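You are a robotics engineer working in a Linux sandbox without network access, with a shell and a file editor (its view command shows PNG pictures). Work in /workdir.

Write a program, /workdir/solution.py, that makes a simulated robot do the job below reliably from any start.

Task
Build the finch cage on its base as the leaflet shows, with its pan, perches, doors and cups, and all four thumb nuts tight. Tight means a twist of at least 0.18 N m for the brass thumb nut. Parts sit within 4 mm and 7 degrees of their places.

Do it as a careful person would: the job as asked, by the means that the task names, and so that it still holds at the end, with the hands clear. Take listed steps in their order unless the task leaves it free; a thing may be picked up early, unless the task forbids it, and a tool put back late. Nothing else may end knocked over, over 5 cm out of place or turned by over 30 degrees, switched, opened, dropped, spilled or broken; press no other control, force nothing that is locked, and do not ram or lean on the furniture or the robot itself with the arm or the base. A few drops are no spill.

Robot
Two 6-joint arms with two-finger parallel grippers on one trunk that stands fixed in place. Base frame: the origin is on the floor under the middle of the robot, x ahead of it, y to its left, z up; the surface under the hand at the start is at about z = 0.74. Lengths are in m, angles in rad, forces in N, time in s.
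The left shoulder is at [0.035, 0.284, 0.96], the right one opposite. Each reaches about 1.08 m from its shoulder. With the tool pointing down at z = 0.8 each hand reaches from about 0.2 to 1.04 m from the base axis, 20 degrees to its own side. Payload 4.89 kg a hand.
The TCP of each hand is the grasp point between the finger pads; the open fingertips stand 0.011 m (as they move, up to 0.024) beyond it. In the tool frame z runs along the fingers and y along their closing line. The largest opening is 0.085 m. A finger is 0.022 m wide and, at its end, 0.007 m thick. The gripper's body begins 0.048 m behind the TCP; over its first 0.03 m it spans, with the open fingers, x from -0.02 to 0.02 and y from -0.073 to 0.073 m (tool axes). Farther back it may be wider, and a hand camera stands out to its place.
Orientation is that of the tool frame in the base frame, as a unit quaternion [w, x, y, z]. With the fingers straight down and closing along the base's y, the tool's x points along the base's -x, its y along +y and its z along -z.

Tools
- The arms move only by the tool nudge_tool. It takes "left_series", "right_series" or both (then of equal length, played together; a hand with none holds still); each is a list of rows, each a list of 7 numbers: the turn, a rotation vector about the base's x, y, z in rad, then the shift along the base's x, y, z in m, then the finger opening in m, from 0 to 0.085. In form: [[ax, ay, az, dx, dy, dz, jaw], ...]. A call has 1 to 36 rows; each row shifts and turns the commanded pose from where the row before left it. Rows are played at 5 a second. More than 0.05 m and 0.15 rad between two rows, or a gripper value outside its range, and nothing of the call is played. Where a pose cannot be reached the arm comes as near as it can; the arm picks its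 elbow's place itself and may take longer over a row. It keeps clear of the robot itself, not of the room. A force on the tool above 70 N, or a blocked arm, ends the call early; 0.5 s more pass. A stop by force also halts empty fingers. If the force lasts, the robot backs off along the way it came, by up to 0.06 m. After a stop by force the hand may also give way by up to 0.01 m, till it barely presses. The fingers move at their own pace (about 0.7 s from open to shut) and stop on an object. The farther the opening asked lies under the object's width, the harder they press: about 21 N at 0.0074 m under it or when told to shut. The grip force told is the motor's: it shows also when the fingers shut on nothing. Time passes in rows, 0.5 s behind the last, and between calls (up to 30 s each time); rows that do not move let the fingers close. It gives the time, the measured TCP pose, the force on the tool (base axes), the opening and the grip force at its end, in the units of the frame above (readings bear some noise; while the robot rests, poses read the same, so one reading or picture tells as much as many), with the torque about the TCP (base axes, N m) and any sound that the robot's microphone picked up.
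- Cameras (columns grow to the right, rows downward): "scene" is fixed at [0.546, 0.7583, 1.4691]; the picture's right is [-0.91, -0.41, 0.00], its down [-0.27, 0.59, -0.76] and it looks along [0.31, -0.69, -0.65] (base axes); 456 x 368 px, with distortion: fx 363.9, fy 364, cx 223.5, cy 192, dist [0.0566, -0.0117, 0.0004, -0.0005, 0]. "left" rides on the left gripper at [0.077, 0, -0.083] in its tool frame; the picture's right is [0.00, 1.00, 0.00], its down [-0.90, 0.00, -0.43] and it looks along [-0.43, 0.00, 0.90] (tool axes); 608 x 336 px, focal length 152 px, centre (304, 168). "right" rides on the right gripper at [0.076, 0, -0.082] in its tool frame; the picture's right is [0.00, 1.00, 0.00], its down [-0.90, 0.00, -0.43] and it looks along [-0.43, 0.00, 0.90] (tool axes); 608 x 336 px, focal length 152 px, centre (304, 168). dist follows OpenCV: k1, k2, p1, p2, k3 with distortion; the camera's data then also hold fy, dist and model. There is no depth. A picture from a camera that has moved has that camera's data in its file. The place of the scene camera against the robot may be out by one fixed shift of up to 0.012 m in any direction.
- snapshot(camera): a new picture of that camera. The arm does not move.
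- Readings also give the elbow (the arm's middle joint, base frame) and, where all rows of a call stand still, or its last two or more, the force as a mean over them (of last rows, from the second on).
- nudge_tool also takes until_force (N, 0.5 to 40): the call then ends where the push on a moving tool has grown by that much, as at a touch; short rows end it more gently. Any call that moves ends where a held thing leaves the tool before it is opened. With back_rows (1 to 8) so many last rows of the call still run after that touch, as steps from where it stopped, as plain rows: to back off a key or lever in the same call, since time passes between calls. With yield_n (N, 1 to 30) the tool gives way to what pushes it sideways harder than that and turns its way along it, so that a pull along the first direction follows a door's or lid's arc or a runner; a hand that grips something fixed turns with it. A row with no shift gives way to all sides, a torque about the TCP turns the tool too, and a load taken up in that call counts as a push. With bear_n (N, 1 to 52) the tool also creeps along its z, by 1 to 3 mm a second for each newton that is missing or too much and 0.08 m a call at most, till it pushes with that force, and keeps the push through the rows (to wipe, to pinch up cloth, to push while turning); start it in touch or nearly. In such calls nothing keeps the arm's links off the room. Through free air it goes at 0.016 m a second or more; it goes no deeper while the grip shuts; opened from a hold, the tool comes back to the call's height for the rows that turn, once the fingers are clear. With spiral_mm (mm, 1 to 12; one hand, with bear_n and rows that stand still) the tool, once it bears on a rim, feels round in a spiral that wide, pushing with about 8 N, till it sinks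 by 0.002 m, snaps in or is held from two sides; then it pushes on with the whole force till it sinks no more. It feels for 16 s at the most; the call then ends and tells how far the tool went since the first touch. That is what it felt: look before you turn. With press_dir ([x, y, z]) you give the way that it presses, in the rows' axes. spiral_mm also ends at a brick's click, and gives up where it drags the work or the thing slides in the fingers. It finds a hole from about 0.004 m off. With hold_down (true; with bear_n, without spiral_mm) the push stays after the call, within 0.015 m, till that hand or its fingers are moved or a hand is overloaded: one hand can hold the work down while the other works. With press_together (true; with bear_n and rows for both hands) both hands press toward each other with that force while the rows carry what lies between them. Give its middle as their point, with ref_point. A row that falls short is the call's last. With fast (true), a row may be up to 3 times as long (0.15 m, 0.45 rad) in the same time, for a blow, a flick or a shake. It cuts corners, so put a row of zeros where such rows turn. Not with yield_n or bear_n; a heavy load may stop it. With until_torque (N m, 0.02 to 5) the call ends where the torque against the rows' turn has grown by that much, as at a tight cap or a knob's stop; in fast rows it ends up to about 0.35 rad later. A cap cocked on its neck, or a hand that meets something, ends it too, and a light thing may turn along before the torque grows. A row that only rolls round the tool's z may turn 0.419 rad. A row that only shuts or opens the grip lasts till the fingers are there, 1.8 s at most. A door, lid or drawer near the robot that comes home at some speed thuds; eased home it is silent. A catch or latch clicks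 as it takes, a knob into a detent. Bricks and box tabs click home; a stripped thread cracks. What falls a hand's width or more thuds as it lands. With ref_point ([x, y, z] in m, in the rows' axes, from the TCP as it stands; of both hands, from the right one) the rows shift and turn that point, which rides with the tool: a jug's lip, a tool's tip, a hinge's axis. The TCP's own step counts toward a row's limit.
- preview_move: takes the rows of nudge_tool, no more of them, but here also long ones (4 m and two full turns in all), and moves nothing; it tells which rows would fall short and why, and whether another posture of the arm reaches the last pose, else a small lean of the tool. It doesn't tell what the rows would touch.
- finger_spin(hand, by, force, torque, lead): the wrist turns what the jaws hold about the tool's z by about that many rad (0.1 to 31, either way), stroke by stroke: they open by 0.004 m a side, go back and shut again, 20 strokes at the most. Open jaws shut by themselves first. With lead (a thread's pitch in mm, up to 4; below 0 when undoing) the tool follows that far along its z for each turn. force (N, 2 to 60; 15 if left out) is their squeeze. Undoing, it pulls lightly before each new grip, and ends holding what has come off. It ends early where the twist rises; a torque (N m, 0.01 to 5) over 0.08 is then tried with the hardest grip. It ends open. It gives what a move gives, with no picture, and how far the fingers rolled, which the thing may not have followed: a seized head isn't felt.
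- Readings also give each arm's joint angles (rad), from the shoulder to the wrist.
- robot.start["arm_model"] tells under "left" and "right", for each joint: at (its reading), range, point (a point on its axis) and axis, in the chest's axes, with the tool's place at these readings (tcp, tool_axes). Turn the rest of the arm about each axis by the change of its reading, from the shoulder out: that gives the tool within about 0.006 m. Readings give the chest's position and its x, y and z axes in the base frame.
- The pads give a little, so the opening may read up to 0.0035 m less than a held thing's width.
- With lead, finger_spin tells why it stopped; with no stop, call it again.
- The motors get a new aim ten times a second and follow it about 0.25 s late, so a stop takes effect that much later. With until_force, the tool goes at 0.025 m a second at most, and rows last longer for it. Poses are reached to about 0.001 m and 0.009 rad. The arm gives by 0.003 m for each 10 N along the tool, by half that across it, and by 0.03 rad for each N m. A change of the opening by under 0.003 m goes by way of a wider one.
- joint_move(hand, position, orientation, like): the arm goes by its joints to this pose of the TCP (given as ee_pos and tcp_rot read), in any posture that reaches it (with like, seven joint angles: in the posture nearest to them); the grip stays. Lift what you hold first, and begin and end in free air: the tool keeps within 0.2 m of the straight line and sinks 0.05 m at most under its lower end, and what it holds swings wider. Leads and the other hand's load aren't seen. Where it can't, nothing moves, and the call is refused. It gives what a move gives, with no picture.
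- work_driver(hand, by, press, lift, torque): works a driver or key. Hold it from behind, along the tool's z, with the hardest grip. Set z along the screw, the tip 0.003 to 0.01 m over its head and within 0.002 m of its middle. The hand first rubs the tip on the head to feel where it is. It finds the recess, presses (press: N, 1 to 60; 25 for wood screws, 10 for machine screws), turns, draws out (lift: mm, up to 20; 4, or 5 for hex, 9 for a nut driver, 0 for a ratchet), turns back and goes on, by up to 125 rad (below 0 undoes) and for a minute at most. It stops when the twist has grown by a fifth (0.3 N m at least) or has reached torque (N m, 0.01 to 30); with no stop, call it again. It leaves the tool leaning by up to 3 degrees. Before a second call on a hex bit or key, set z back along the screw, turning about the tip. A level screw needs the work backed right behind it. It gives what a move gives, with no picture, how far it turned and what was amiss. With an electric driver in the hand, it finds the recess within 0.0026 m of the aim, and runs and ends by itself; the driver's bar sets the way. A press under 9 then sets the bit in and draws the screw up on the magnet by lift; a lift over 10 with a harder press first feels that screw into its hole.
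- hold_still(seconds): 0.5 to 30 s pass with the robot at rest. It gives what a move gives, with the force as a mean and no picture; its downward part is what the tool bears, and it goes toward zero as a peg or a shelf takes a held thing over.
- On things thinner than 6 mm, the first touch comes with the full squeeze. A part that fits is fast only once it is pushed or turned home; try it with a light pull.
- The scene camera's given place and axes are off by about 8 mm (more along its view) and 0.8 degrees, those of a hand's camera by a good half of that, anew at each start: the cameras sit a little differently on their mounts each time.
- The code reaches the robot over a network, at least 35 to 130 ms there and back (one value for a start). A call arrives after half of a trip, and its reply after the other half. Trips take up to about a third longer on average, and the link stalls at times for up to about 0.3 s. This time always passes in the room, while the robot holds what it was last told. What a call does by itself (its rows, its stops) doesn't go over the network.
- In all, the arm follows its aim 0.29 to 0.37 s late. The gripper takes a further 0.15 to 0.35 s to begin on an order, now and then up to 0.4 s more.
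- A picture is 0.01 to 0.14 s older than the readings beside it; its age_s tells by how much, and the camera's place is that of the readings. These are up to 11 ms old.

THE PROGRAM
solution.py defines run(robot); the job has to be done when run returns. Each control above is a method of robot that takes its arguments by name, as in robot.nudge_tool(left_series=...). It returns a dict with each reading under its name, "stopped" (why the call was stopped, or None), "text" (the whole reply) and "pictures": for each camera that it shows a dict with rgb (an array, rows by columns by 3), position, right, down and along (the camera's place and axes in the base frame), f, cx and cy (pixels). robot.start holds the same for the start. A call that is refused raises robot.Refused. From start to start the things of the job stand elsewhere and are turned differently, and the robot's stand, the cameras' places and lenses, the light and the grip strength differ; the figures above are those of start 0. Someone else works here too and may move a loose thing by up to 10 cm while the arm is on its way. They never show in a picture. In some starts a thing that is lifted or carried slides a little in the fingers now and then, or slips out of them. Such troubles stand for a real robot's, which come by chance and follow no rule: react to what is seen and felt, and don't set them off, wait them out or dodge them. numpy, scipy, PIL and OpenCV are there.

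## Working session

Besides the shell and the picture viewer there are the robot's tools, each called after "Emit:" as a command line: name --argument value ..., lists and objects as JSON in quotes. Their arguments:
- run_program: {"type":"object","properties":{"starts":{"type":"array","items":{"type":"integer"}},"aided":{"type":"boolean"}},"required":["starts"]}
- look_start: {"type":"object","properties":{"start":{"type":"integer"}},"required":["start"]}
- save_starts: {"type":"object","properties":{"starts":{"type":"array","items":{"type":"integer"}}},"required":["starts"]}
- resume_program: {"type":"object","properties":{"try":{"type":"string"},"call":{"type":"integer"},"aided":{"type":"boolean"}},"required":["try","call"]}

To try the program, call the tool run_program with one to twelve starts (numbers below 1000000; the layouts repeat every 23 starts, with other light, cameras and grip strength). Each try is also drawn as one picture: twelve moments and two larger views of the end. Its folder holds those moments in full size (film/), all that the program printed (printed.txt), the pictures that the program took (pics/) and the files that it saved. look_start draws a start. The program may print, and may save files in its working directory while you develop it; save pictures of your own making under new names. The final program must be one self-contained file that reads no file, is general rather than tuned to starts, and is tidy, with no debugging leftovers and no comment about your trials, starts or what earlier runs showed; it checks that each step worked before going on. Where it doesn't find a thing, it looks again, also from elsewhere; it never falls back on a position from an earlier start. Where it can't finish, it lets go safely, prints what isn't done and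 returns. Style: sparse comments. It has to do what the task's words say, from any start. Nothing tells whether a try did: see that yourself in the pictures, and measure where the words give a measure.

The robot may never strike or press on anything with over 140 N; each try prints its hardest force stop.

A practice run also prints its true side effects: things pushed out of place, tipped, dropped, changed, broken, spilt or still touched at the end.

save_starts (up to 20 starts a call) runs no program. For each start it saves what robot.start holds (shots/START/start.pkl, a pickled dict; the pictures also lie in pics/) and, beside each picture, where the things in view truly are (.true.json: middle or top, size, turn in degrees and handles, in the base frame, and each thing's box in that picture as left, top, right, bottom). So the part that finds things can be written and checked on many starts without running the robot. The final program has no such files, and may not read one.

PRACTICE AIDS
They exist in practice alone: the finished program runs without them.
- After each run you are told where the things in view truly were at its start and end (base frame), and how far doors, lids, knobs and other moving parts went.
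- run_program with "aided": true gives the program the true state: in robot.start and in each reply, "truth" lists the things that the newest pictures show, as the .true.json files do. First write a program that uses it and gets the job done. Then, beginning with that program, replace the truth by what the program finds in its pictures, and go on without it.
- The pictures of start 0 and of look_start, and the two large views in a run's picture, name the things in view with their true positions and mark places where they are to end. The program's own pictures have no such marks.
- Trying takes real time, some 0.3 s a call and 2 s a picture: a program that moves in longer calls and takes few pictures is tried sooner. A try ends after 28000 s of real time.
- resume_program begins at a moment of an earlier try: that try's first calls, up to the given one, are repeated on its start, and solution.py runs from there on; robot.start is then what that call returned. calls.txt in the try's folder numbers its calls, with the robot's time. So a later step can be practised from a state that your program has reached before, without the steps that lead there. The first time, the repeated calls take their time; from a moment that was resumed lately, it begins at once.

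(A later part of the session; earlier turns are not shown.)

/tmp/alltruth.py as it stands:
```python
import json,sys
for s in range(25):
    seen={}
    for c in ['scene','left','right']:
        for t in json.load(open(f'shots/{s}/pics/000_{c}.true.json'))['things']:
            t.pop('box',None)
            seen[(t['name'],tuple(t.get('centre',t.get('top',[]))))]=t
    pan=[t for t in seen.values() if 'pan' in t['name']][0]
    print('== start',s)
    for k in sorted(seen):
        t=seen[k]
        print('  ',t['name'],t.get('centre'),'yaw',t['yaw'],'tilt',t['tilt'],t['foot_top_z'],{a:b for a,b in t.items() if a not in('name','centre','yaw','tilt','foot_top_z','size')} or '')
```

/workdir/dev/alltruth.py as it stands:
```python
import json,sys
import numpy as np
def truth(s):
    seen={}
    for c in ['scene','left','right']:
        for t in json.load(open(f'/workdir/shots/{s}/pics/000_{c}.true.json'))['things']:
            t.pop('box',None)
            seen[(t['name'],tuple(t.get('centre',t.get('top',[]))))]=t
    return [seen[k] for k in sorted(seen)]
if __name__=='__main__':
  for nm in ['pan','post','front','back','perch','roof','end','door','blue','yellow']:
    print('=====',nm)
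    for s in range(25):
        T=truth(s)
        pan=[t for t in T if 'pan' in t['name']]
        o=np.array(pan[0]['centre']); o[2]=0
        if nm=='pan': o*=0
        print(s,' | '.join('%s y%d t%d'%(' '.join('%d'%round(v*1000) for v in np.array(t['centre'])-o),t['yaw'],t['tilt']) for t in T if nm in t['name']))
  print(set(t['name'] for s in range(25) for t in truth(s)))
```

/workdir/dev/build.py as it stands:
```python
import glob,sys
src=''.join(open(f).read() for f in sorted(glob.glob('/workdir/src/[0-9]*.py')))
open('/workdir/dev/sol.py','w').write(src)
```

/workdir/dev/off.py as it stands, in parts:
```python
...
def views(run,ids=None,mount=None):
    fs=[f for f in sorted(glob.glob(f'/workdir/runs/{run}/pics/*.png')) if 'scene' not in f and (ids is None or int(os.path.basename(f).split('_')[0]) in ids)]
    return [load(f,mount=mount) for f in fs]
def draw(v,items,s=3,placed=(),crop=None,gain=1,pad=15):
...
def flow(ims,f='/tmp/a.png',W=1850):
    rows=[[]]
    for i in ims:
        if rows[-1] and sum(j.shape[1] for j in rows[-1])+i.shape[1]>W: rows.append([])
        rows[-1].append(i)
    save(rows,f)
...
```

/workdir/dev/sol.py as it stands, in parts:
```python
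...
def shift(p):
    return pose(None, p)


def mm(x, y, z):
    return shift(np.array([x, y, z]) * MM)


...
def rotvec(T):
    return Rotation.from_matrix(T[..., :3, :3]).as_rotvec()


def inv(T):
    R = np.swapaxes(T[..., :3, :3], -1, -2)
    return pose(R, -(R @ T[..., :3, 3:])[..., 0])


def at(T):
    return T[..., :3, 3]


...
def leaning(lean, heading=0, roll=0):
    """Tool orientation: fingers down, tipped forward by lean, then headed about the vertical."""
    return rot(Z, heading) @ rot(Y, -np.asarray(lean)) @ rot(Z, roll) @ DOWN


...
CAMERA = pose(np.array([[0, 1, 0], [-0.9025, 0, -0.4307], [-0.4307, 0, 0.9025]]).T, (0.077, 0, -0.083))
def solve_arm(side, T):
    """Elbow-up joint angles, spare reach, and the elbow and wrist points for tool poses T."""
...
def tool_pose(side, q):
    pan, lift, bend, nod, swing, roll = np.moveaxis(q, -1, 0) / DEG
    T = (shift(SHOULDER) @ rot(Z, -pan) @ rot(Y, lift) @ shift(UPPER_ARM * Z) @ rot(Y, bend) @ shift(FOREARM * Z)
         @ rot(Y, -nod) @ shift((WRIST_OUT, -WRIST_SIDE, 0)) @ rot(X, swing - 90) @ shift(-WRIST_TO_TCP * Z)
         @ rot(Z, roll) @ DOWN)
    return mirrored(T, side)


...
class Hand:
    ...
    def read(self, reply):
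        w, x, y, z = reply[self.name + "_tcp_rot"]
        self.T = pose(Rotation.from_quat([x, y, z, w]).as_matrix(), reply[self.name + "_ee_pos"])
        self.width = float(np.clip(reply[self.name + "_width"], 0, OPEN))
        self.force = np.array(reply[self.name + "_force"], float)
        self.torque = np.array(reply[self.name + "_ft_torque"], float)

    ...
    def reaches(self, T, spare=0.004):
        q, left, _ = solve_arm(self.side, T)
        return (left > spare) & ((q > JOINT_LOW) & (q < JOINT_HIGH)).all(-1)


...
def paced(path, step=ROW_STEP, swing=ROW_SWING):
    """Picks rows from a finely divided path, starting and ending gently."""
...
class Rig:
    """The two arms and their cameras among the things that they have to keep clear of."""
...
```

View /workdir/start0/pics/000_scene.png

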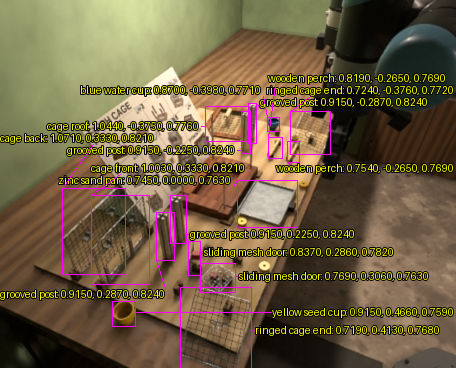

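```bash
cd /workdir; python3 dev/alltruth.py | head -150; ls runs/007_start1 runs/007_start1/pics | head -60; cat runs/007_start1/calls.txt | head -30; cat runs/007_start1/printed.txt
```

```text
===== pan
0 745 0 763 y-90 t0
1 695 100 763 y-90 t0
2 695 -50 763 y-90 t0
3 745 -50 763 y-90 t0
4 695 -100 763 y-90 t0
5 695 0 763 y-90 t0
6 745 -50 763 y-90 t0
7 695 -50 763 y-90 t0
8 695 50 763 y-90 t0
9 695 100 763 y-90 t0
10 695 -100 763 y-90 t0
11 695 0 763 y-90 t0
12 695 -50 763 y-90 t0
13 745 0 763 y-90 t0
14 695 100 763 y-90 t0
15 695 50 763 y-90 t0
16 695 -100 763 y-90 t0
17 695 50 763 y-90 t0
18 695 100 763 y-90 t0
19 745 -50 763 y-90 t0
20 745 0 763 y-90 t0
21 695 100 763 y-90 t0
22 695 0 763 y-90 t0
23 745 0 763 y-90 t0
24 695 100 763 y-90 t0
===== post
0 170 -287 824 y-90 t0 | 170 -225 824 y-90 t0 | 170 225 824 y-90 t0 | 170 287 824 y-90 t0
1 170 -287 824 y-90 t0 | 170 -225 824 y-90 t0 | 170 225 824 y-90 t0 | 170 287 824 y-90 t0
2 170 -287 824 y-90 t0 | 170 -225 824 y-90 t0 | 170 225 824 y-90 t0 | 170 287 824 y-90 t0
3 170 -287 824 y-90 t0 | 170 -225 824 y-90 t0 | 170 225 824 y-90 t0 | 170 287 824 y-90 t0
4 170 -287 824 y-90 t0 | 170 -225 824 y-90 t0 | 170 225 824 y-90 t0 | 170 287 824 y-90 t0
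5 170 -287 824 y-90 t0 | 170 -225 824 y-90 t0 | 170 225 824 y-90 t0 | 170 287 824 y-90 t0
6 170 -287 824 y-90 t0 | 170 -225 824 y-90 t0 | 170 225 824 y-90 t0 | 170 287 824 y-90 t0
7 170 -287 824 y-90 t0 | 170 -225 824 y-90 t0 | 170 225 824 y-90 t0 | 170 287 824 y-90 t0
8 170 -287 824 y-90 t0 | 170 -225 824 y-90 t0 | 170 225 824 y-90 t0 | 170 287 824 y-90 t0
9 170 -287 824 y-90 t0 | 170 -225 824 y-90 t0 | 170 225 824 y-90 t0 | 170 287 824 y-90 t0
10 170 -287 824 y-90 t0 | 170 -225 824 y-90 t0 | 170 225 824 y-90 t0 | 170 287 824 y-90 t0
11 170 -287 824 y-90 t0 | 170 -225 824 y-90 t0 | 170 225 824 y-90 t0 | 170 287 824 y-90 t0
12 170 -287 824 y-90 t0 | 170 -225 824 y-90 t0 | 170 225 824 y-90 t0 | 170 287 824 y-90 t0
13 170 -287 824 y-90 t0 | 170 -225 824 y-90 t0 | 170 225 824 y-90 t0 | 170 287 824 y-90 t0
14 170 -287 824 y-90 t0 | 170 -225 824 y-90 t0 | 170 225 824 y-90 t0 | 170 287 824 y-90 t0
15 170 -287 824 y-90 t0 | 170 -225 824 y-90 t0 | 170 225 824 y-90 t0 | 170 287 824 y-90 t0
16 170 -287 824 y-90 t0 | 170 -225 824 y-90 t0 | 170 225 824 y-90 t0 | 170 287 824 y-90 t0
17 170 -287 824 y-90 t0 | 170 -225 824 y-90 t0 | 170 225 824 y-90 t0 | 170 287 824 y-90 t0
18 170 -287 824 y-90 t0 | 170 -225 824 y-90 t0 | 170 225 824 y-90 t0 | 170 287 824 y-90 t0
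19 170 -287 824 y-90 t0 | 170 -225 824 y-90 t0 | 170 225 824 y-90 t0 | 170 287 824 y-90 t0
20 170 -287 824 y-90 t0 | 170 -225 824 y-90 t0 | 170 225 824 y-90 t0 | 170 287 824 y-90 t0
21 170 -287 824 y-90 t0 | 170 -225 824 y-90 t0 | 170 225 824 y-90 t0 | 170 287 824 y-90 t0
22 170 -287 824 y-90 t0 | 170 -225 824 y-90 t0 | 170 225 824 y-90 t0 | 170 287 824 y-90 t0
23 170 -287 824 y-90 t0 | 170 -225 824 y-90 t0 | 170 225 824 y-90 t0 | 170 287 824 y-90 t0
24 170 -287 824 y-90 t0 | 170 -225 824 y-90 t0 | 170 225 824 y-90 t0 | 170 287 824 y-90 t0
===== front
0 258 333 821 y-90 t3
1 258 333 821 y-90 t3
2 258 333 821 y-90 t3
3 258 333 821 y-90 t3
4 258 333 821 y-90 t3
5 258 333 821 y-90 t3
6 258 333 821 y-90 t3
7 258 333 821 y-90 t3
8 258 333 821 y-90 t3
9 258 333 821 y-90 t3
10 258 333 821 y-90 t3
11 258 333 821 y-90 t3
12 258 333 821 y-90 t3
13 258 333 821 y-90 t3
14 258 333 821 y-90 t3
15 258 333 821 y-90 t3
16 258 333 821 y-90 t3
17 259 333 821 y-90 t3
18 258 333 821 y-90 t3
19 258 333 821 y-90 t3
20 258 333 821 y-90 t3
21 258 333 821 y-90 t3
22 258 333 821 y-90 t3
23 258 333 821 y-90 t3
24 258 333 821 y-90 t3
===== back
0 326 333 821 y90 t3
1 326 333 821 y90 t3
2 326 333 821 y90 t3
3 326 333 821 y90 t3
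4 326 333 821 y90 t3
5 326 333 821 y90 t3
6 326 333 821 y90 t3
7 326 333 821 y90 t3
8 326 333 821 y90 t3
9 326 333 821 y90 t3
10 326 333 821 y90 t3
11 326 333 821 y90 t3
12 326 333 821 y90 t3
13 326 333 821 y90 t3
14 326 333 821 y90 t3
15 326 333 821 y90 t3
16 326 333 821 y90 t3
17 326 333 821 y90 t3
18 326 333 821 y90 t3
19 326 333 821 y90 t3
20 326 333 821 y90 t3
21 326 333 821 y90 t3
22 326 333 821 y90 t3
23 326 333 821 y90 t3
24 326 333 821 y90 t3
===== perch
0 9 -265 769 y0 t90 | 74 -265 769 y0 t90
1 9 -261 769 y0 t90 | 74 -265 769 y0 t90
2 9 -265 769 y0 t90 | 74 -265 769 y0 t90
3 9 -265 769 y0 t90 | 74 -265 769 y0 t90
4 9 -265 769 y0 t90 | 74 -265 769 y0 t90
5 9 -265 769 y0 t90 | 74 -265 769 y0 t90
6 9 -265 769 y0 t90 | 74 -265 769 y0 t90
7 9 -265 769 y0 t90 | 74 -265 769 y0 t90
8 9 -265 769 y0 t90 | 74 -265 769 y0 t90
9 9 -265 769 y0 t90 | 74 -265 769 y0 t90
10 9 -265 769 y0 t90 | 74 -265 769 y0 t90
11 9 -265 769 y0 t90 | 74 -265 769 y0 t90
12 9 -265 769 y0 t90 | 74 -265 769 y0 t90
13 9 -265 769 y0 t90 | 74 -265 769 y0 t90
14 9 -265 769 y0 t90 | 74 -265 769 y0 t90
15 9 -265 769 y0 t90 | 74 -265 769 y0 t90
16 9 -265 769 y0 t90 | 74 -265 769 y0 t90
17 9 -265 769 y0 t90 | 74 -265 769 y0 t90
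18 9 -265 769 y0 t90 | 74 -265 769 y0 t90
19 9 -265 769 y0 t90 | 74 -265 769 y0 t90
20 9 -265 769 y0 t90 | 74 -265 769 y0 t90
21 9 -265 769 y0 t90 | 74 -265 769 y0 t90
22 9 -265 769 y0 t90 | 74 -265 769 y0 t90
23 9 -265 769 y0 t90 | 74 -265 769 y0 t90
24 9 -261 769 y0 t90 | 74 -265 769 y0 t90
===== roof
0 299 -375 776 y-81 t0
1 339 -408 776 y122 t0
2 367 -390 776 y-141 t0
3 325 -345 776 y-73 t0
4 367 -325 776 y169 t0
5 313 -377 776 y76 t0
6 323 -423 776 y-70 t0
7 344 -413 776 y62 t0
8 382 -332 776 y-18 t0
9 379 -381 776 y-116 t0
10 343 -363 776 y-165 t0
11 346 -360 776 y-29 t0
12 385 -355 776 y-164 t0
13 360 -372 776 y55 t0
14 318 -408 776 y-93 t0
15 367 -376 776 y-16 t0
16 369 -313 776 y3 t0
17 346 -389 776 y99 t0
18 359 -362 776 y-86 t0
runs/007_start1:
calls.txt
film
film.png
pics
printed.txt
solution.py

runs/007_start1/pics:
000_left.json
000_left.png
000_right.json
000_right.png
000_scene.json
000_scene.png
002_left.json
002_left.png
003_right.json
003_right.png
005_left.json
005_left.png
006_right.json
006_right.png
009_left.json
009_left.png
010_right.json
010_right.png
012_left.json
012_left.png
013_right.json
013_right.png
016_left.json
016_left.png
017_right.json
017_right.png
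019_left.json
019_left.png
020_right.json
020_right.png
022_left.json
022_left.png
023_right.json
023_right.png
026_left.json
026_left.png
027_right.json
027_right.png
029_left.json
029_left.png
030_right.json
030_right.png
1 2.4 s nudge_tool
2 2.4 s snapshot
3 2.5 s snapshot
4 4.6 s nudge_tool
5 4.6 s snapshot
6 4.7 s snapshot
7 7.4 s nudge_tool
8 7.5 s snapshot
9 7.5 s snapshot
10 10.5 s nudge_tool
11 10.5 s snapshot
12 10.6 s snapshot
13 13.9 s nudge_tool
14 13.9 s snapshot
15 14.0 s snapshot
16 16.2 s nudge_tool
17 16.2 s snapshot
18 16.2 s snapshot
19 18.2 s nudge_tool
20 18.2 s snapshot
21 18.3 s snapshot
22 20.0 s nudge_tool
23 20.1 s snapshot
24 20.1 s snapshot
25 23.3 s nudge_tool
26 23.3 s snapshot
27 23.4 s snapshot
(np.float64(0.002302172886644294), np.float64(0.004514624336017412))
(np.float64(0.002956349099818879), np.float64(0.004898969687542112))
(np.float64(0.0021393037744234455), np.float64(0.005294587595803087))
(np.float64(0.0024297710303372343), np.float64(0.000764731651710856))
(np.float64(0.00227090001326983), np.float64(0.005708472508348209))
(np.float64(0.002422808287917133), np.float64(0.008944212282230968))
(np.float64(0.002658320055621111), np.float64(0.0056360566157115195))
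234 59Exception ignored on flushing sys.stdout:
BrokenPipeError: [Errno 32] Broken pipe
```

```bash
cd /workdir; python3 dev/alltruth.py | sed -n '157,400p' | grep -v "^2[34] "
```

```text
===== end
0 -26 413 768 y6 t50 | -21 -376 772 y3 t68
1 13 -400 772 y14 t67 | 65 470 760 y100 t64
2 35 392 820 y-180 t3 | 83 -518 758 y-4 t58
3 -15 -427 776 y-73 t83 | 39 377 770 y179 t58
4 -31 441 768 y14 t50 | 25 -449 760 y46 t66
5 -28 243 770 y165 t58 | 58 -389 774 y-3 t72
6 21 -443 760 y-33 t66 | 61 269 772 y-139 t68
7 11 401 773 y-179 t68 | 21 -480 758 y-133 t58
8 8 376 773 y147 t70 | 181 -516 758 y5 t58
9 -16 336 770 y-73 t58 | 28 -487 763 y-73 t90
10 -21 -474 758 y167 t58 | 73 397 772 y-123 t66
11 2 -432 768 y-164 t50 | 111 420 776 y-119 t83
12 55 -416 770 y93 t58 | 78 382 772 y-143 t67
13 -34 -441 774 y29 t90 | 9 355 770 y-80 t58
14 1 383 770 y-66 t58 | 47 -488 758 y-158 t58
15 -26 207 772 y-137 t68 | 31 -513 758 y-2 t58
16 -36 428 768 y-3 t50 | 33 -521 758 y7 t58
17 -35 316 770 y-177 t58 | 164 -468 781 y3 t49
18 -19 -441 768 y-149 t50 | 73 366 773 y-156 t71
19 46 396 768 y-8 t50 | 115 -484 758 y154 t58
20 18 -456 768 y-169 t50 | 131 410 770 y-92 t58
21 58 483 758 y-46 t58 | 76 -472 760 y-73 t65
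22 -12 -439 762 y-20 t77 | 50 521 758 y172 t58
===== door
0 24 306 763 y76 t91 | 92 286 782 y-72 t3
1 -53 255 763 y151 t90 | 132 321 763 y-126 t90
2 38 254 763 y-132 t90 | 84 439 757 y10 t42
3 -7 269 763 y-3 t90 | 125 466 751 y84 t90
4 90 309 763 y-171 t91 | 175 441 751 y-158 t90
5 153 162 760 y-22 t60 | 184 400 763 y96 t90
6 -70 254 763 y-28 t90 | 118 277 763 y92 t90
7 45 218 763 y2 t91 | 130 325 763 y-154 t90
8 -61 250 763 y-42 t90 | -46 320 760 y-28 t60
9 193 388 763 y-155 t90 | 239 476 748 y179 t60
10 -65 296 763 y79 t90 | 220 283 763 y-86 t90
11 -54 152 763 y139 t90 | -37 302 763 y83 t90
12 -54 259 763 y-121 t90 | 84 269 763 y164 t90
13 -35 124 763 y173 t90 | 96 197 762 y167 t81
14 -71 259 763 y-45 t90 | -3 203 763 y29 t90
15 37 209 763 y89 t90 | 114 211 760 y-100 t60
16 48 192 763 y-172 t90 | 109 304 760 y-22 t60
17 9 431 763 y175 t90 | 60 170 763 y49 t90
18 -21 337 762 y-125 t56 | 85 165 760 y175 t60
19 -33 258 763 y-141 t90 | 84 157 763 y-90 t90
20 119 265 763 y-27 t90 | 195 184 763 y89 t90
21 -57 236 763 y-24 t90 | 158 372 760 y104 t60
22 -63 157 763 y108 t90 | 123 240 760 y-122 t60
===== blue
0 125 -398 771 y-101 t0
1 168 -478 759 y136 t73
2 180 -165 771 y-131 t0
3 51 -394 771 y-178 t0
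4 -54 -289 771 y-65 t0
5 28 -144 771 y6 t0
6 -44 -272 771 y-63 t0
7 179 -412 771 y-62 t0
8 132 -352 771 y-99 t0
9 214 -468 760 y-176 t71
10 -41 -268 771 y-166 t0
11 159 -435 771 y-162 t0
12 201 -417 771 y-22 t0
13 183 -435 771 y-166 t0
14 179 -461 759 y-64 t0
15 168 -469 759 y-64 t0
16 -63 -172 771 y-150 t0
17 164 -477 759 y63 t0
18 138 -424 771 y169 t0
19 181 -158 771 y-90 t0
20 -68 -321 771 y-22 t0
21 147 -390 771 y104 t0
22 101 -460 759 y-49 t0
===== yellow
0 170 466 759 y16 t0
1 385 338 771 y-149 t0
2 376 331 771 y76 t0
3 203 470 759 y-46 t0
4 97 429 771 y-90 t0
5 60 473 759 y84 t0
6 193 362 771 y-139 t0
7 134 487 759 y37 t73
8 389 362 771 y65 t0
9 92 192 771 y165 t0
10 190 457 759 y-118 t0
11 187 381 771 y-156 t0
12 156 163 771 y58 t0
13 56 456 759 y-91 t0
14 394 287 771 y6 t0
15 160 430 771 y-150 t0
16 138 439 771 y-52 t0
17 404 337 771 y-173 t0
18 -76 319 771 y79 t0
19 166 472 759 y-45 t73
20 -37 436 771 y30 t0
21 -19 330 771 y88 t0
22 -72 301 771 y43 t0
{'yellow seed cup', 'ringed cage end', 'sliding mesh door', 'blue water cup', 'cage roof', 'cage back', 'grooved post', 'cage front', 'zinc sand pan', 'wooden perch'}
```

```bash
cd /workdir/dev; cat > /tmp/t.py <<'E'
import sys; sys.path.insert(0,'/workdir/dev')
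from off import *
V=[v for v in views('007_start1') if v.hand=='left'][1:]
flow([draw(v,[],s=1) for v in V])
E
python3 /tmp/t.py
```

```text
(no output)
```

View /tmp/a.png

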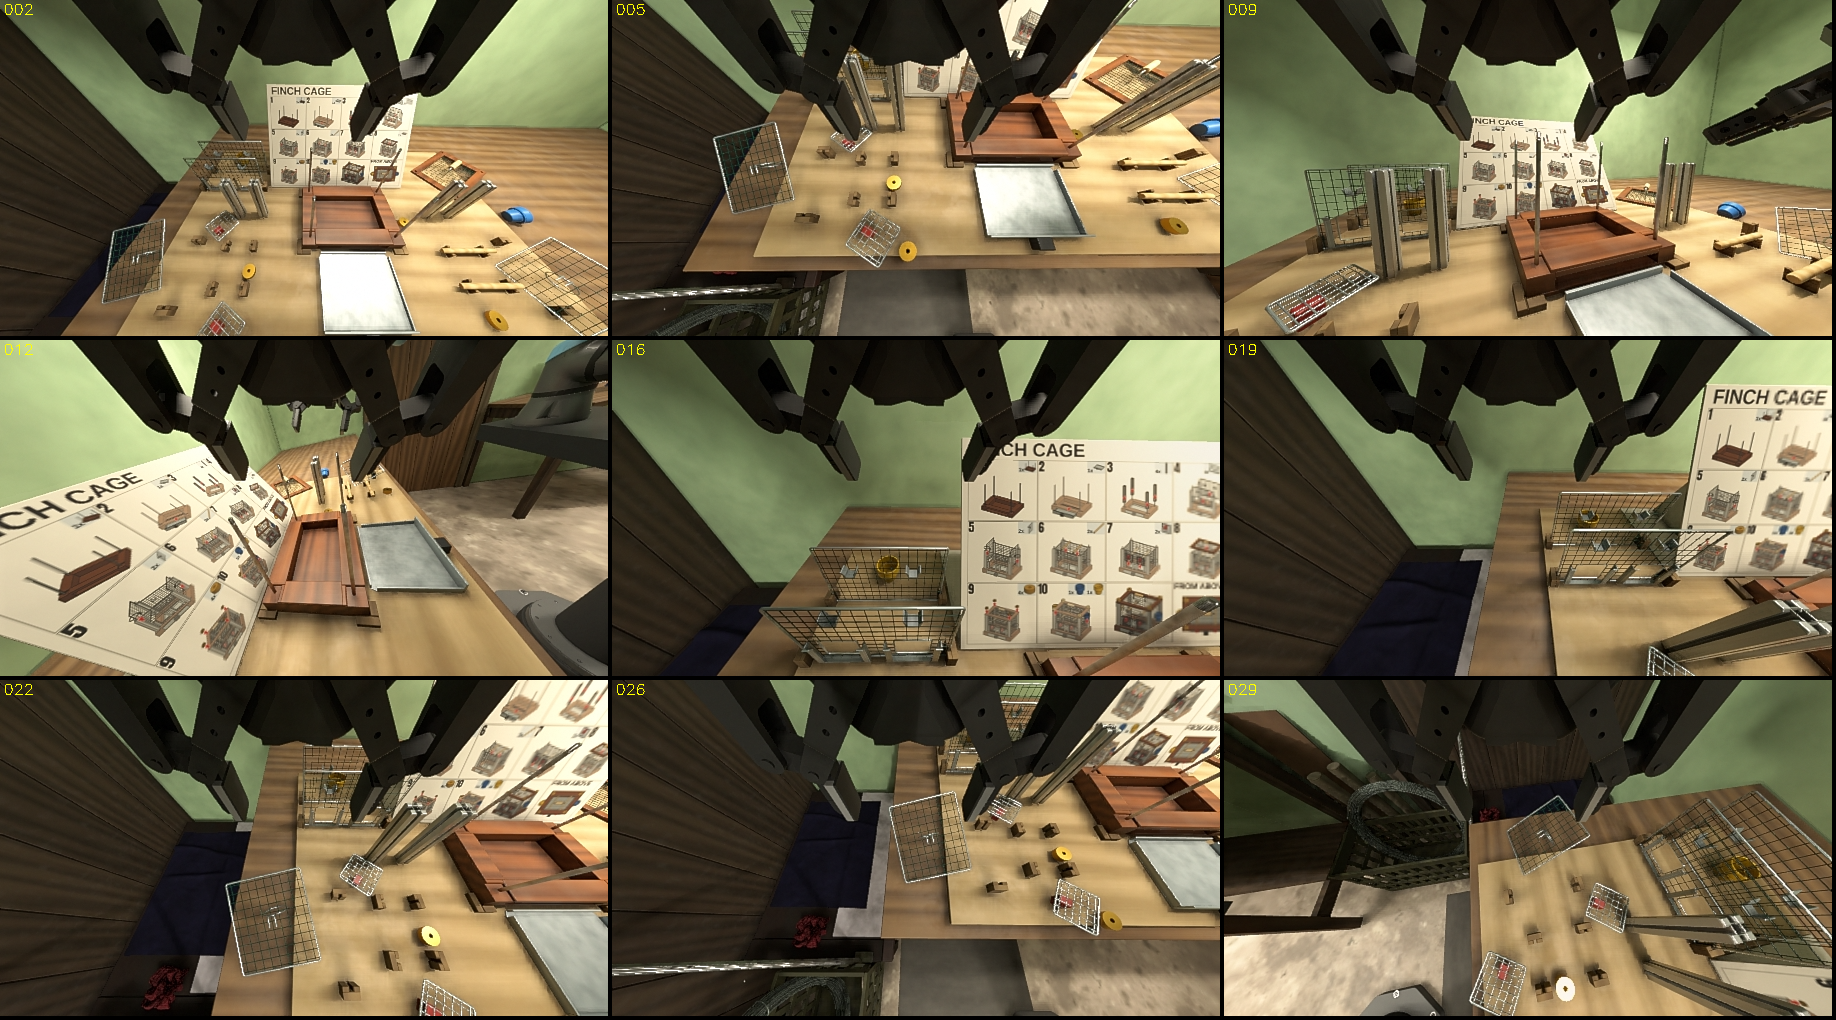

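```bash
cd /workdir; grep -c . runs/007_*/printed.txt; cat > solution.py <<'E'
import sys; sys.path.insert(0,'/workdir/dev')
from sol import *
np.set_printoptions(precision=1,suppress=True,linewidth=200)
SURVEY = [(-220, 200, 260, 0, 0, 0), (-220, 160, 170, 58, -15, 0), (-60, 220, 270, 35, -60, -25), (20, 290, 280, 35, 0, 0),(-235, 500, 250, 0, 0, 0)]
def run(robot):
    f=open('log.txt','w')
    r=Rig(robot)
    C=np.array([x['centre'] for x in robot.start['truth'] if 'pan' in x['name']][0])+[0.165,0,0];C[2]=0.752
    h=r.left; cmd=h.T.copy()
    def err(tag,T,rep=None):
        s=''
        if rep is not None:
            h.read(rep); q=np.delete(rep['left_joint angles'],2); F=tool_pose(1,q); s=f"fk {(at(F)-at(h.T))*1e3} t={rep['time_s']} F={h.force} {h.torque*100}"
        print(tag,(at(h.T)-at(T))*1e3,rotvec(h.T@inv(T))*1e3,s,file=f,flush=True)
    def go(T,rows=None):
        nonlocal cmd
        path=np.array([cmd,*(paced(tool_pose(h.side,np.linspace(solve_arm(h.side,cmd)[0],solve_arm(h.side,T)[0],30))) if rows is None else rows),T])
        rep=robot.nudge_tool(left_series=np.c_[rotvec(path[1:]@inv(path[:-1])),np.diff(at(path),axis=0),np.full(len(path)-1,.085)].tolist())
        cmd=T; err('moved',T,rep); return rep
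    for x,y,z,*a in SURVEY:
        T=shift(C)@mm(x,y,z)@leaning(*a)@shift(-at(CAMERA))
        while not h.reaches(T,0.008): T=shift(-0.01*X)@T
        rep=go(T)
        for k in range(3): err('  hold',T,robot.hold_still(seconds=0.5))
        err('  zero',T,robot.nudge_tool(left_series=[[0,0,0,0,0,0,.085]]))
        for d in ((1,0,0),(0,1,0),(0,0,1),(-1,-1,-1),(0.3,0,0),(0,0,20),(0,0,-20)):
            T=mm(*d)@T; print(d,end=' ',file=f); go(T,[])
    print(rep['text'],file=f)
    print(robot.hold_still(seconds=0.5)['text'],file=f)
E
```

```text
runs/007_start1/printed.txt:8
runs/007_start13/printed.txt:1
runs/007_start14/printed.txt:14
runs/007_start17/printed.txt:3
runs/007_start18/printed.txt:17
runs/007_start21/printed.txt:6
runs/007_start22/printed.txt:4
runs/007_start3/printed.txt:8
runs/007_start4/printed.txt:4
runs/007_start5/printed.txt:12
runs/007_start7/printed.txt:1
runs/007_start9/printed.txt:6
```

Emit:
run_program --starts '[1,4]' --aided true

```text
start 1: the program ran to its end; ended at 67 s after 61 calls; force stops 0; side effects: none; picture: runs/008_start1/film.png
truly, at the start (base frame, m): zinc sand pan middle [0.695, 0.1, 0.763], turned -90.0 degrees; grooved post middle [0.865, 0.325, 0.824], turned -90.0 degrees; grooved post middle [0.865, -0.125, 0.824], turned -90.0 degrees; grooved post middle [0.865, 0.387, 0.824], turned -90.0 degrees; grooved post middle [0.865, -0.187, 0.824], turned -90.0 degrees; cage front middle [0.953, 0.433, 0.821], turned -90.0 degrees; cage back middle [1.021, 0.433, 0.821], turned 90.0 degrees; ringed cage end middle [0.76, 0.57, 0.76], turned 100.0 degrees; yellow seed cup middle [1.08, 0.438, 0.771], turned -149.0 degrees; sliding mesh door middle [0.642, 0.355, 0.763], turned 151.0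 degrees; wooden perch middle [0.704, -0.161, 0.769], turned 0.0 degrees; ringed cage end middle [0.708, -0.3, 0.772], turned 14.0 degrees; blue water cup middle [0.863, -0.378, 0.759], turned 136.0 degrees; sliding mesh door middle [0.827, 0.421, 0.763], turned -126.0 degrees; wooden perch middle [0.769, -0.165, 0.769], turned 0.0 degrees; cage roof middle [1.034, -0.308, 0.776], turned 122.0 degrees
truly, at the end (base frame, m): zinc sand pan middle [0.695, 0.1, 0.763], turned -90.0 degrees; grooved post middle [0.865, 0.325, 0.824], turned -90.0 degrees; grooved post middle [0.865, -0.125, 0.824], turned -90.0 degrees; grooved post middle [0.865, 0.387, 0.824], turned -90.0 degrees; grooved post middle [0.865, -0.187, 0.824], turned -90.0 degrees; cage front middle [0.953, 0.433, 0.821], turned -90.0 degrees; cage back middle [1.021, 0.433, 0.821], turned 90.0 degrees; ringed cage end middle [0.76, 0.57, 0.76], turned 100.0 degrees; yellow seed cup middle [1.08, 0.438, 0.771], turned -149.0 degrees; sliding mesh door middle [0.642, 0.355, 0.763], turned 151.0 degrees; wooden perch middle [0.704, -0.161, 0.769], turned 0.0 degrees; ringed cage end middle [0.708, -0.3, 0.772], turned 14.0 degrees; blue water cup middle [0.863, -0.378, 0.759], turned 136.0 degrees; sliding mesh door middle [0.827, 0.421, 0.763], turned -126.0 degrees; wooden perch middle [0.769, -0.165, 0.769], turned 0.0 degrees; cage roof middle [1.034, -0.308, 0.776], turned 122.0 degrees

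start 4: the program ran to its end; ended at 68 s after 61 calls; force stops 0; side effects: none; picture: runs/008_start4/film.png
truly, at the start (base frame, m): zinc sand pan middle [0.695, -0.1, 0.763], turned -90.0 degrees; grooved post middle [0.865, 0.125, 0.824], turned -90.0 degrees; grooved post middle [0.865, -0.325, 0.824], turned -90.0 degrees; grooved post middle [0.865, 0.187, 0.824], turned -90.0 degrees; grooved post middle [0.865, -0.387, 0.824], turned -90.0 degrees; cage front middle [0.953, 0.233, 0.821], turned -90.0 degrees; cage back middle [1.021, 0.233, 0.821], turned 90.0 degrees; ringed cage end middle [0.664, 0.341, 0.768], turned 14.0 degrees; yellow seed cup middle [0.792, 0.329, 0.771], turned -90.0 degrees; sliding mesh door middle [0.87, 0.341, 0.751], turned -158.0 degrees; wooden perch middle [0.704, -0.365, 0.769], turned 0.0 degrees; ringed cage end middle [0.72, -0.549, 0.76], turned 46.0 degrees; blue water cup middle [0.641, -0.389, 0.771], turned -65.0 degrees; sliding mesh door middle [0.785, 0.209, 0.763], turned -171.0 degrees; wooden perch middle [0.769, -0.365, 0.769], turned 0.0 degrees; cage roof middle [1.062, -0.425, 0.776], turned 169.0 degrees
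truly, at the end (base frame, m): zinc sand pan middle [0.695, -0.1, 0.763], turned -90.0 degrees; grooved post middle [0.865, 0.125, 0.824], turned -90.0 degrees; grooved post middle [0.865, -0.325, 0.824], turned -90.0 degrees; grooved post middle [0.865, 0.187, 0.824], turned -90.0 degrees; grooved post middle [0.865, -0.387, 0.824], turned -90.0 degrees; cage front middle [0.953, 0.233, 0.821], turned -90.0 degrees; cage back middle [1.021, 0.233, 0.821], turned 90.0 degrees; ringed cage end middle [0.664, 0.341, 0.768], turned 14.0 degrees; yellow seed cup middle [0.792, 0.329, 0.771], turned -90.0 degrees; sliding mesh door middle [0.87, 0.341, 0.751], turned -158.0 degrees; wooden perch middle [0.704, -0.365, 0.769], turned 0.0 degrees; ringed cage end middle [0.72, -0.549, 0.76], turned 46.0 degrees; blue water cup middle [0.641, -0.389, 0.771], turned -65.0 degrees; sliding mesh door middle [0.785, 0.209, 0.763], turned -171.0 degrees; wooden perch middle [0.769, -0.365, 0.769], turned 0.0 degrees; cage roof middle [1.062, -0.425, 0.776], turned 169.0 degrees
```

```bash
cd /workdir; head -38 runs/008_start1/log.txt | cut -c1-130; echo; grep -A4 "^moved" runs/008_start4/log.txt | cut -c1-100; tail -32 runs/008_start4/log.txt | cut -c1-250
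```

```text
moved [-0.8  2.4 -0.7] [0. 0. 0.] fk [ 0.3 -0.6  0.1] t=1.7 F=[ 0.3 -0.6  0. ] [ 2. -1.  0.]
  hold [-0.7  2.2 -0.5] [0. 0. 0.] fk [ 0.2 -0.4  1.2] t=2.8 F=[-0.2  0.3 -0.4] [ 1. -2. -3.]
  hold [-0.8  2.2 -0.5] [0. 0. 0.] fk [ 0.3 -0.4  1.2] t=3.8 F=[0.7 0.4 0. ] [ 4.  3. -2.]
  hold [-0.8  2.2 -0.5] [0. 0. 0.] fk [ 0.3 -0.4  1.2] t=4.9 F=[-0.7 -0.5  0. ] [-5.  2.  2.]
  zero [-0.8  2.2 -0.5] [0. 0. 0.] fk [ 0.3 -0.4  1.2] t=5.8 F=[-0.7 -0.7  0. ] [-1. -2. -1.]
(1, 0, 0) moved [ 0.2  1.6 -0.2] [0. 0. 0.] fk [ 0.3  0.2 -0.2] t=6.7 F=[-0.9  0.1  0.1] [-2. -2.  0.]
(0, 1, 0) moved [0.2 1.4 0.1] [0. 0. 0.] fk [-0.3 -0.6  0. ] t=7.6 F=[-0.5  0.1 -0.1] [1. 1. 2.]
(0, 0, 1) moved [-0.2  1.1 -0.6] [0. 0. 0.] fk [-0.1 -0.3 -0.4] t=8.6 F=[-0.7  0.3 -0.2] [ 1. -3.  1.]
(-1, -1, -1) moved [0.8 0.7 0.6] [0. 0. 0.] fk [0.1 0.4 0.1] t=9.5 F=[ 0.7 -0.7 -0.2] [-2. -2.  0.]
(0.3, 0, 0) moved [ 0.5  0.7 -0.5] [0. 0. 0.] fk [-0.   0.4 -0.7] t=10.4 F=[-0.5  0.3  0.7] [-1.  3. -1.]
(0, 0, 20) moved [ 0.2 -0.2  0.1] [0. 0. 0.] fk [-0.   0.  -0.1] t=11.3 F=[0.6 0.2 0.2] [-2.  0.  0.]
(0, 0, -20) moved [ 0.6 -0.5  0.2] [0. 0. 0.] fk [0.3 0.3 0.7] t=12.2 F=[-0.4 -0.2 -0.2] [-1.  4.  3.]
moved [ 0.1 -0.1 -1.3] [-2.   1.3 -3.2] fk [-0.1 -0.2  0.7] t=15.0 F=[ 0.4  1.2 -0.8] [-2. -3.  1.]
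  hold [-0.  -0.  -1.2] [-2.   1.3 -3.2] fk [ 0.  -0.3  0.6] t=16.0 F=[ 0.3 -0.3 -0.2] [-2. -1. -2.]
  hold [-0.  -0.  -1.2] [-2.   1.3 -3.2] fk [ 0.  -0.3  0.6] t=17.1 F=[-0.1 -0.1  0.5] [2. 0. 3.]
  hold [-0.  -0.  -1.2] [-2.   1.3 -3.2] fk [ 0.  -0.3  0.6] t=18.1 F=[-0.2 -0.7  1. ] [0. 1. 0.]
  zero [-0.  -0.  -1.2] [-2.   1.3 -3.2] fk [ 0.  -0.3  0.6] t=19.0 F=[-0.2 -0.2  0.2] [ 0.  3. -3.]
(1, 0, 0) moved [ 0.4 -0.2 -1.4] [-2.   1.3 -3.2] fk [-0.  -0.1  0.5] t=19.9 F=[-0.4 -0.3 -0.3] [-2.  2.  1.]
(0, 1, 0) moved [-0.1 -0.4 -1.4] [-2.3 -0.4 -3.1] fk [0.1 0.3 0.1] t=20.9 F=[-0.4  0.3 -0.8] [1. 1. 1.]
(0, 0, 1) moved [ 0.5  0.3 -0.1] [-2.3 -0.4 -3.1] fk [0.5 0.9 0.7] t=21.8 F=[-0.9  0.1  0.3] [1. 0. 1.]
(-1, -1, -1) moved [-0.1 -0.3 -0.2] [-2.   1.3 -3.2] fk [ 0.   0.  -0.5] t=22.7 F=[ 0.3 -0.2  0.5] [-2. -1.  1.]
(0.3, 0, 0) moved [-0.4 -0.2 -0.1] [-2.   1.3 -3.2] fk [ 0.  -0.1 -0.6] t=23.6 F=[ 0.1 -0.7  0.1] [-1.  0.  1.]
(0, 0, 20) moved [-0.  -0.1 -0.1] [-2.   1.3 -3.2] fk [-0.  -0.2  0.1] t=24.6 F=[-1.4  0.  -0.3] [-3. -1. -1.]
(0, 0, -20) moved [ 0.2 -0.2 -0.5] [-2.   1.3 -3.2] fk [-0.6 -0.1 -0.2] t=25.5 F=[ 0.6 -0.3 -0.5] [ 0. -1. -3.]
moved [ 0.1 -0.4  0.7] [-2.2 -1.7 -2.6] fk [ 0.3 -0.1  1. ] t=28.4 F=[0.  0.2 0.3] [2. 4. 0.]
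  hold [ 0.1 -0.5  0.5] [-2.2 -1.7 -2.6] fk [-0.3 -0.1  0.2] t=29.4 F=[ 0.4 -0.2 -0.4] [ 3.  2. -2.]
  hold [ 0.1 -0.5  0.6] [-2.2 -1.7 -2.6] fk [-0.3 -0.1  0.1] t=30.5 F=[-0.2  0.3  0. ] [1. 0. 1.]
  hold [ 0.1 -0.5  0.6] [-2.2 -1.7 -2.6] fk [-0.3 -0.1  0.1] t=31.5 F=[ 0.3 -0.3 -0.3] [-3. -1.  0.]
  zero [ 0.1 -0.5  0.6] [-2.2 -1.7 -2.6] fk [-0.3 -0.1  0.1] t=32.5 F=[0.6 0.  0.6] [-2.  4.  0.]
(1, 0, 0) moved [ 0.5 -0.2 -0.1] [-2.2 -1.7 -2.6] fk [-0.3 -0.7  0.1] t=33.4 F=[-0.4 -0.4  0.5] [-3.  4.  0.]
(0, 1, 0) moved [-0.  -0.7 -0.2] [-2.2 -1.7 -2.6] fk [-0.1  0.3 -0.9] t=34.3 F=[ 0.4 -0.2 -0.1] [-1.  4.  0.]
(0, 0, 1) moved [ 0.1 -0.5 -0. ] [-2.2 -1.7 -2.6] fk [0.1 0.1 0.2] t=35.2 F=[-0.1  0.4  0.4] [-2. -1. -1.]
(-1, -1, -1) moved [ 0.1 -0.3 -0.1] [-2.2 -1.7 -2.6] fk [ 0.1 -0.2 -0.4] t=36.1 F=[ 0.5 -0.5  0. ] [ 0.  0. -1.]
(0.3, 0, 0) moved [-0.2 -0.3 -0. ] [-2.2 -1.7 -2.6] fk [ 0.1 -0.2 -0.5] t=37.1 F=[ 0.  -0.7 -0.1] [ 0.  3. -1.]
(0, 0, 20) moved [-0.9  0.5  0.1] [-2.2 -1.7 -2.6] fk [0.1 0.4 0.2] t=38.0 F=[ 0.1 -0.2  0.4] [ 2.  2. -5.]
(0, 0, -20) moved [-0.7  0.7  0.5] [-2.8 -1.6 -1.1] fk [ 0.2 -0.2  1.4] t=38.9 F=[0.  0.3 0.1] [ 1.  3. -3.]
moved [1.5 1.  0.2] [-3.2  1.5 -3.1] fk [-0.1 -0.  -0.6] t=42.3 F=[ 0.6 -0.2  0. ] [ 0.  1. -1.]
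  hold [1.5 0.8 0.3] [-1.3  1.5 -2.5] fk [-0.1  0.2 -0.7] t=43.3 F=[ 0.3 -0.2 -0.4] [ 2. -1.  2.]

moved [ 0.3  0.  -0.7] [0. 0. 0.] fk [-0.2 -0.1  1. ] t=2.1 F=[-0.1  0.   0.3] [ 2. -1. -1.]
  hold [ 0.3  0.1 -0.5] [0. 0. 0.] fk [-0.4 -0.1  0. ] t=3.2 F=[-0.1  0.1  0.1] [ 0. -2.  0.]
  hold [ 0.3  0.1 -0.5] [0. 0. 0.] fk [-0.4 -0.1  0. ] t=4.2 F=[0.4 0.6 0. ] [-4.  6. -2.]
  hold [ 0.3  0.1 -0.5] [0. 0. 0.] fk [-0.4 -0.1  0. ] t=5.3 F=[-1.5 -0.1  0.4] [ 1.  2. -2.]
  zero [ 0.3  0.1 -0.5] [0. 0. 0.] fk [-0.4 -0.1  0. ] t=6.2 F=[-0.3 -0.1 -0.3] [-1.  2.  0.]
--
moved [ 0.5 -0.2  0.2] [ 0.4 -0.8 -3.9] fk [-0.3 -0.9  0.3] t=15.4 F=[-0.6  0.1 -0.5] [-2.  2.  3.]
  hold [ 0.5 -0.2  0.3] [ 1.2 -0.9 -1.2] fk [-0.3 -0.9  0.2] t=16.5 F=[-0.2 -0.9  0.2] [-2. -1. -2.]
  hold [ 0.5 -0.2  0.3] [ 1.2 -0.9 -1.2] fk [-0.3 -0.9  0.2] t=17.5 F=[ 0.  -0.7 -1.1] [ 2.  2. -3.]
  hold [ 0.6 -0.2  0.3] [ 1.2 -0.9 -1.2] fk [-0.4 -0.9  0.2] t=18.6 F=[0.  0.9 0. ] [0. 2. 1.]
  zero [ 0.6 -0.2  0.3] [ 1.2 -0.9 -1.2] fk [-0.4 -0.9  0.2] t=19.5 F=[ 0.6 -0.2 -0.6] [ 0.  2. -3.]
--
moved [-1.   0.6  0.2] [-5.4  1.6 -1. ] fk [-0.3 -0.3  0.3] t=28.9 F=[-0.9  0.  -1.1] [2. 1. 1.]
  hold [-1.1  0.5  0.3] [-4.6  0.5  1. ] fk [-0.2 -0.2  0.2] t=29.9 F=[-0.1  0.3  0.8] [-3. -3.  3.]
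  hold [-1.1  0.5  0.2] [-4.6  0.5  1. ] fk [-0.2 -0.2  0.3] t=31.0 F=[-0.3 -0.2  0.7] [-1. -2.  0.]
  hold [-1.1  0.5  0.2] [-4.6  0.5  1. ] fk [-0.2 -0.2  0.3] t=32.0 F=[-1.  -0.1  0.4] [ 2. -2. -3.]
  zero [-1.1  0.5  0.2] [-4.6  0.5  1. ] fk [-0.2 -0.2  0.3] t=33.0 F=[-0.1  0.5  0.7] [-3.  1.  2.]
--
moved [-0.5 -0.2  0.2] [-3.8 -0.4 -1.2] fk [ 0.  -0.3 -0.1] t=42.8 F=[-0.4 -0.3  0.7] [-2. -3.  1.]
  hold [-0.6 -0.3  0.3] [-1.9 -0.4 -0.6] fk [ 0.1 -0.2 -0.2] t=43.8 F=[-0.5  0.4 -0.1] [-2. -3.  0.]
  hold [-0.6 -0.3  0.2] [-1.9 -0.4 -0.6] fk [ 0.1 -0.2 -0.1] t=44.9 F=[-1.  -0.6  0.4] [-3.  3. -2.]
  hold [-0.6 -0.3  0.2] [-1.9 -0.4 -0.6] fk [ 0.1 -0.2 -0.1] t=45.9 F=[0.2 0.3 0.3] [-3.  0.  3.]
  zero [-0.6 -0.3  0.2] [-1.9 -0.4 -0.6] fk [ 0.1 -0.2 -0.1] t=46.8 F=[-1.2  0.   0.1] [ 2. -1. -4.]
--
moved [ 0.4 -1.6 -0.1] [-2.  2.  0.] fk [-0.1 -0.7 -0.2] t=56.2 F=[ 0.4 -0.7  0.1] [-2.  0.  2.]
  hold [ 0.4 -1.6 -0.1] [-2.  2.  0.] fk [-0.1 -0.7  0.1] t=57.3 F=[-0.1  0.6  0.5] [ 2. -3.  3.]
  hold [ 0.4 -1.6  0. ] [-2.  2.  0.] fk [-0.1 -0.7 -0. ] t=58.3 F=[ 0.7 -0.6 -0.4] [ 0. -3. -2.]
  hold [ 0.4 -1.6  0. ] [-2.  2.  0.] fk [-0.1 -0.7 -0. ] t=59.4 F=[ 0.  -0.3  0.6] [ 1. -1.  0.]
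  zero [ 0.4 -1.6 -0.1] [-2.  2.  0.] fk [-0.1 -0.7  0.1] t=60.3 F=[ 0.  -0.2  0.9] [ 0. -1.  2.]
right_ee_pos: [0.5897, -0.4089, 1.0257]
right_tcp_rot: [0.0, 0.0, 1.0, 0.0]
right_force: [-0.1, 0.8, -0.3]
right_ft_torque: [-0.03, 0.0, 0.0]
right_width: 0.0851
right_gripper_force: 0.1
right_joint angles: [-0.236, 0.089, 0.0, 1.78, 1.869, 1.571, -0.236]
right_elbow: [0.098, -0.4222, 1.3844]
left joints allow a turn about the tool's z of: [2.793, -3.142]
chest position: [0.0002, 0.0, 0.9602]
chest axes: [[1.0, 0.0001, 0.0], [-0.0001, 1.0, 0.0], [0.0, 0.0, 1.0]]
time_s: 67.8
left_ee_pos: [0.7021, 0.3991, 0.9189]
left_tcp_rot: [-0.001, 0.0, 1.0, -0.001]
left_force: [0.3, 0.2, 0.1]
left_mean force: [0.0, -0.16, -0.06]
left_ft_torque: [0.0, -0.02, -0.03]
left_width: 0.0855
left_gripper_force: 0.0
left_joint angles: [-0.178, 0.443, 0.0, 1.613, 2.054, 1.569, -0.178]
left_elbow: [0.2398, 0.4447, 1.3453]
right_ee_pos: [0.5896, -0.4091, 1.0258]
right_tcp_rot: [0.0, 0.0, 1.0, 0.0]
right_force: [0.9, 0.0, 0.4]
right_mean force: [-0.13, -0.07, 0.18]
right_ft_torque: [-0.02, -0.02, -0.01]
right_width: 0.0851
right_gripper_force: 0.0
right_joint angles: [-0.236, 0.089, 0.0, 1.78, 1.869, 1.571, -0.236]
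right_elbow: [0.098, -0.4222, 1.3844]
chest position: [0.0002, 0.0, 0.9602]
chest axes: [[1.0, 0.0, 0.0], [0.0, 1.0, 0.0], [0.0, 0.0, 1.0]]
```

```bash
cd /workdir; cat > solution.py <<'E'
import sys; sys.path.insert(0,'/workdir/dev')
from sol import *
import pickle
np.set_printoptions(precision=2,suppress=True,linewidth=200)
def run(robot):
    f=open('log.txt','w')
    r=Rig(robot)
    C=np.array([x['centre'] for x in robot.start['truth'] if 'pan' in x['name']][0])+[0.165,0,0];C[2]=0.752
    h=r.left; cmd=h.T.copy()
    T=shift(C)@mm(-150,20,130)@leaning(15)
    path=np.array([cmd,*paced(tool_pose(h.side,np.linspace(solve_arm(h.side,cmd)[0],solve_arm(h.side,T)[0],30))),T])
    rep=robot.nudge_tool(left_series=np.c_[rotvec(path[1:]@inv(path[:-1])),np.diff(at(path),axis=0),np.full(len(path)-1,.085)].tolist())
    p=at(T).copy(); out={}
    def test(tag,rows,n=12,snap=False,**kw):
        nonlocal p
        E=[]
        for k in range(n):
            R=np.array(rows,float)*(-1)**k*1e-3
            rep=robot.nudge_tool(left_series=np.c_[R,np.full(len(R),.085)].tolist(),**kw); p=p+R[:,3:].sum(0)
            E.append((np.array(rep['left_ee_pos'])-p)*1e3)
            if snap: robot.snapshot(camera='left')
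        E=np.array(E); out[tag]=E
        print(tag,'mean',E.mean(0),'sd',E.std(0),'step',np.diff(E,axis=0).std(0),rep['time_s'],file=f,flush=True)
    test('1x0.2',[[0,0,0,0,0,.2]],snap=True)
    test('1x0.02',[[0,0,0,0,0,.02]])
    test('1x3',[[0,0,0,0,0,3]])
    test('1x30',[[0,0,0,0,0,30]])
    test('10x0.5',[[0,0,0,0,0,.5]]*10)
    test('10x0.05',[[0,0,0,0,0,.05]]*10)
    test('rot',[[0,0,5,0,0,0]])
    test('uf 1x3',[[0,0,0,0,0,3]],until_force=5)
    test('uf 1x30',[[0,0,0,0,0,30]],until_force=5)
    test('fast 1x3',[[0,0,0,0,0,3]],fast=True)
    test('yield 1x3',[[0,0,0,0,0,3]],yield_n=3)
    pickle.dump(out,open('e.pkl','wb'))
E
```

```text
(no output)
```

Emit:
run_program --starts '[18]' --aided true

```text
start 18: the program ran to its end; ended at 179 s after 145 calls; force stops 0; side effects: none; picture: runs/009_start18/film.png
truly, at the start (base frame, m): zinc sand pan middle [0.695, 0.1, 0.763], turned -90.0 degrees; grooved post middle [0.865, 0.325, 0.824], turned -90.0 degrees; grooved post middle [0.865, -0.125, 0.824], turned -90.0 degrees; grooved post middle [0.865, 0.387, 0.824], turned -90.0 degrees; grooved post middle [0.865, -0.187, 0.824], turned -90.0 degrees; cage front middle [0.953, 0.433, 0.821], turned -90.0 degrees; cage back middle [1.021, 0.433, 0.821], turned 90.0 degrees; ringed cage end middle [0.768, 0.466, 0.773], turned -156.0 degrees; yellow seed cup middle [0.619, 0.419, 0.771], turned 79.0 degrees; sliding mesh door middle [0.674, 0.437, 0.762], turned -125.0 degrees; wooden perch middle [0.704, -0.165, 0.769], turned 0.0 degrees; ringed cage end middle [0.676, -0.341, 0.768], turned -149.0 degrees; blue water cup middle [0.833, -0.324, 0.771], turned 169.0 degrees; sliding mesh door middle [0.78, 0.265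, 0.76], turned 175.0 degrees; wooden perch middle [0.769, -0.165, 0.769], turned 0.0 degrees; cage roof middle [1.054, -0.262, 0.776], turned -86.0 degrees
truly, at the end (base frame, m): zinc sand pan middle [0.695, 0.1, 0.763], turned -90.0 degrees; grooved post middle [0.865, 0.325, 0.824], turned -90.0 degrees; grooved post middle [0.865, -0.125, 0.824], turned -90.0 degrees; grooved post middle [0.865, 0.387, 0.824], turned -90.0 degrees; grooved post middle [0.865, -0.187, 0.824], turned -90.0 degrees; cage front middle [0.953, 0.433, 0.821], turned -90.0 degrees; cage back middle [1.021, 0.433, 0.821], turned 90.0 degrees; ringed cage end middle [0.768, 0.466, 0.773], turned -156.0 degrees; yellow seed cup middle [0.619, 0.419, 0.771], turned 79.0 degrees; sliding mesh door middle [0.674, 0.437, 0.762], turned -125.0 degrees; wooden perch middle [0.704, -0.165, 0.769], turned 0.0 degrees; ringed cage end middle [0.676, -0.341, 0.768], turned -149.0 degrees; blue water cup middle [0.833, -0.324, 0.771], turned 169.0 degrees; sliding mesh door middle [0.78, 0.265, 0.76], turned 175.0 degrees; wooden perch middle [0.769, -0.165, 0.769], turned 0.0 degrees; cage roof middle [1.054, -0.262, 0.776], turned -86.0 degrees
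```

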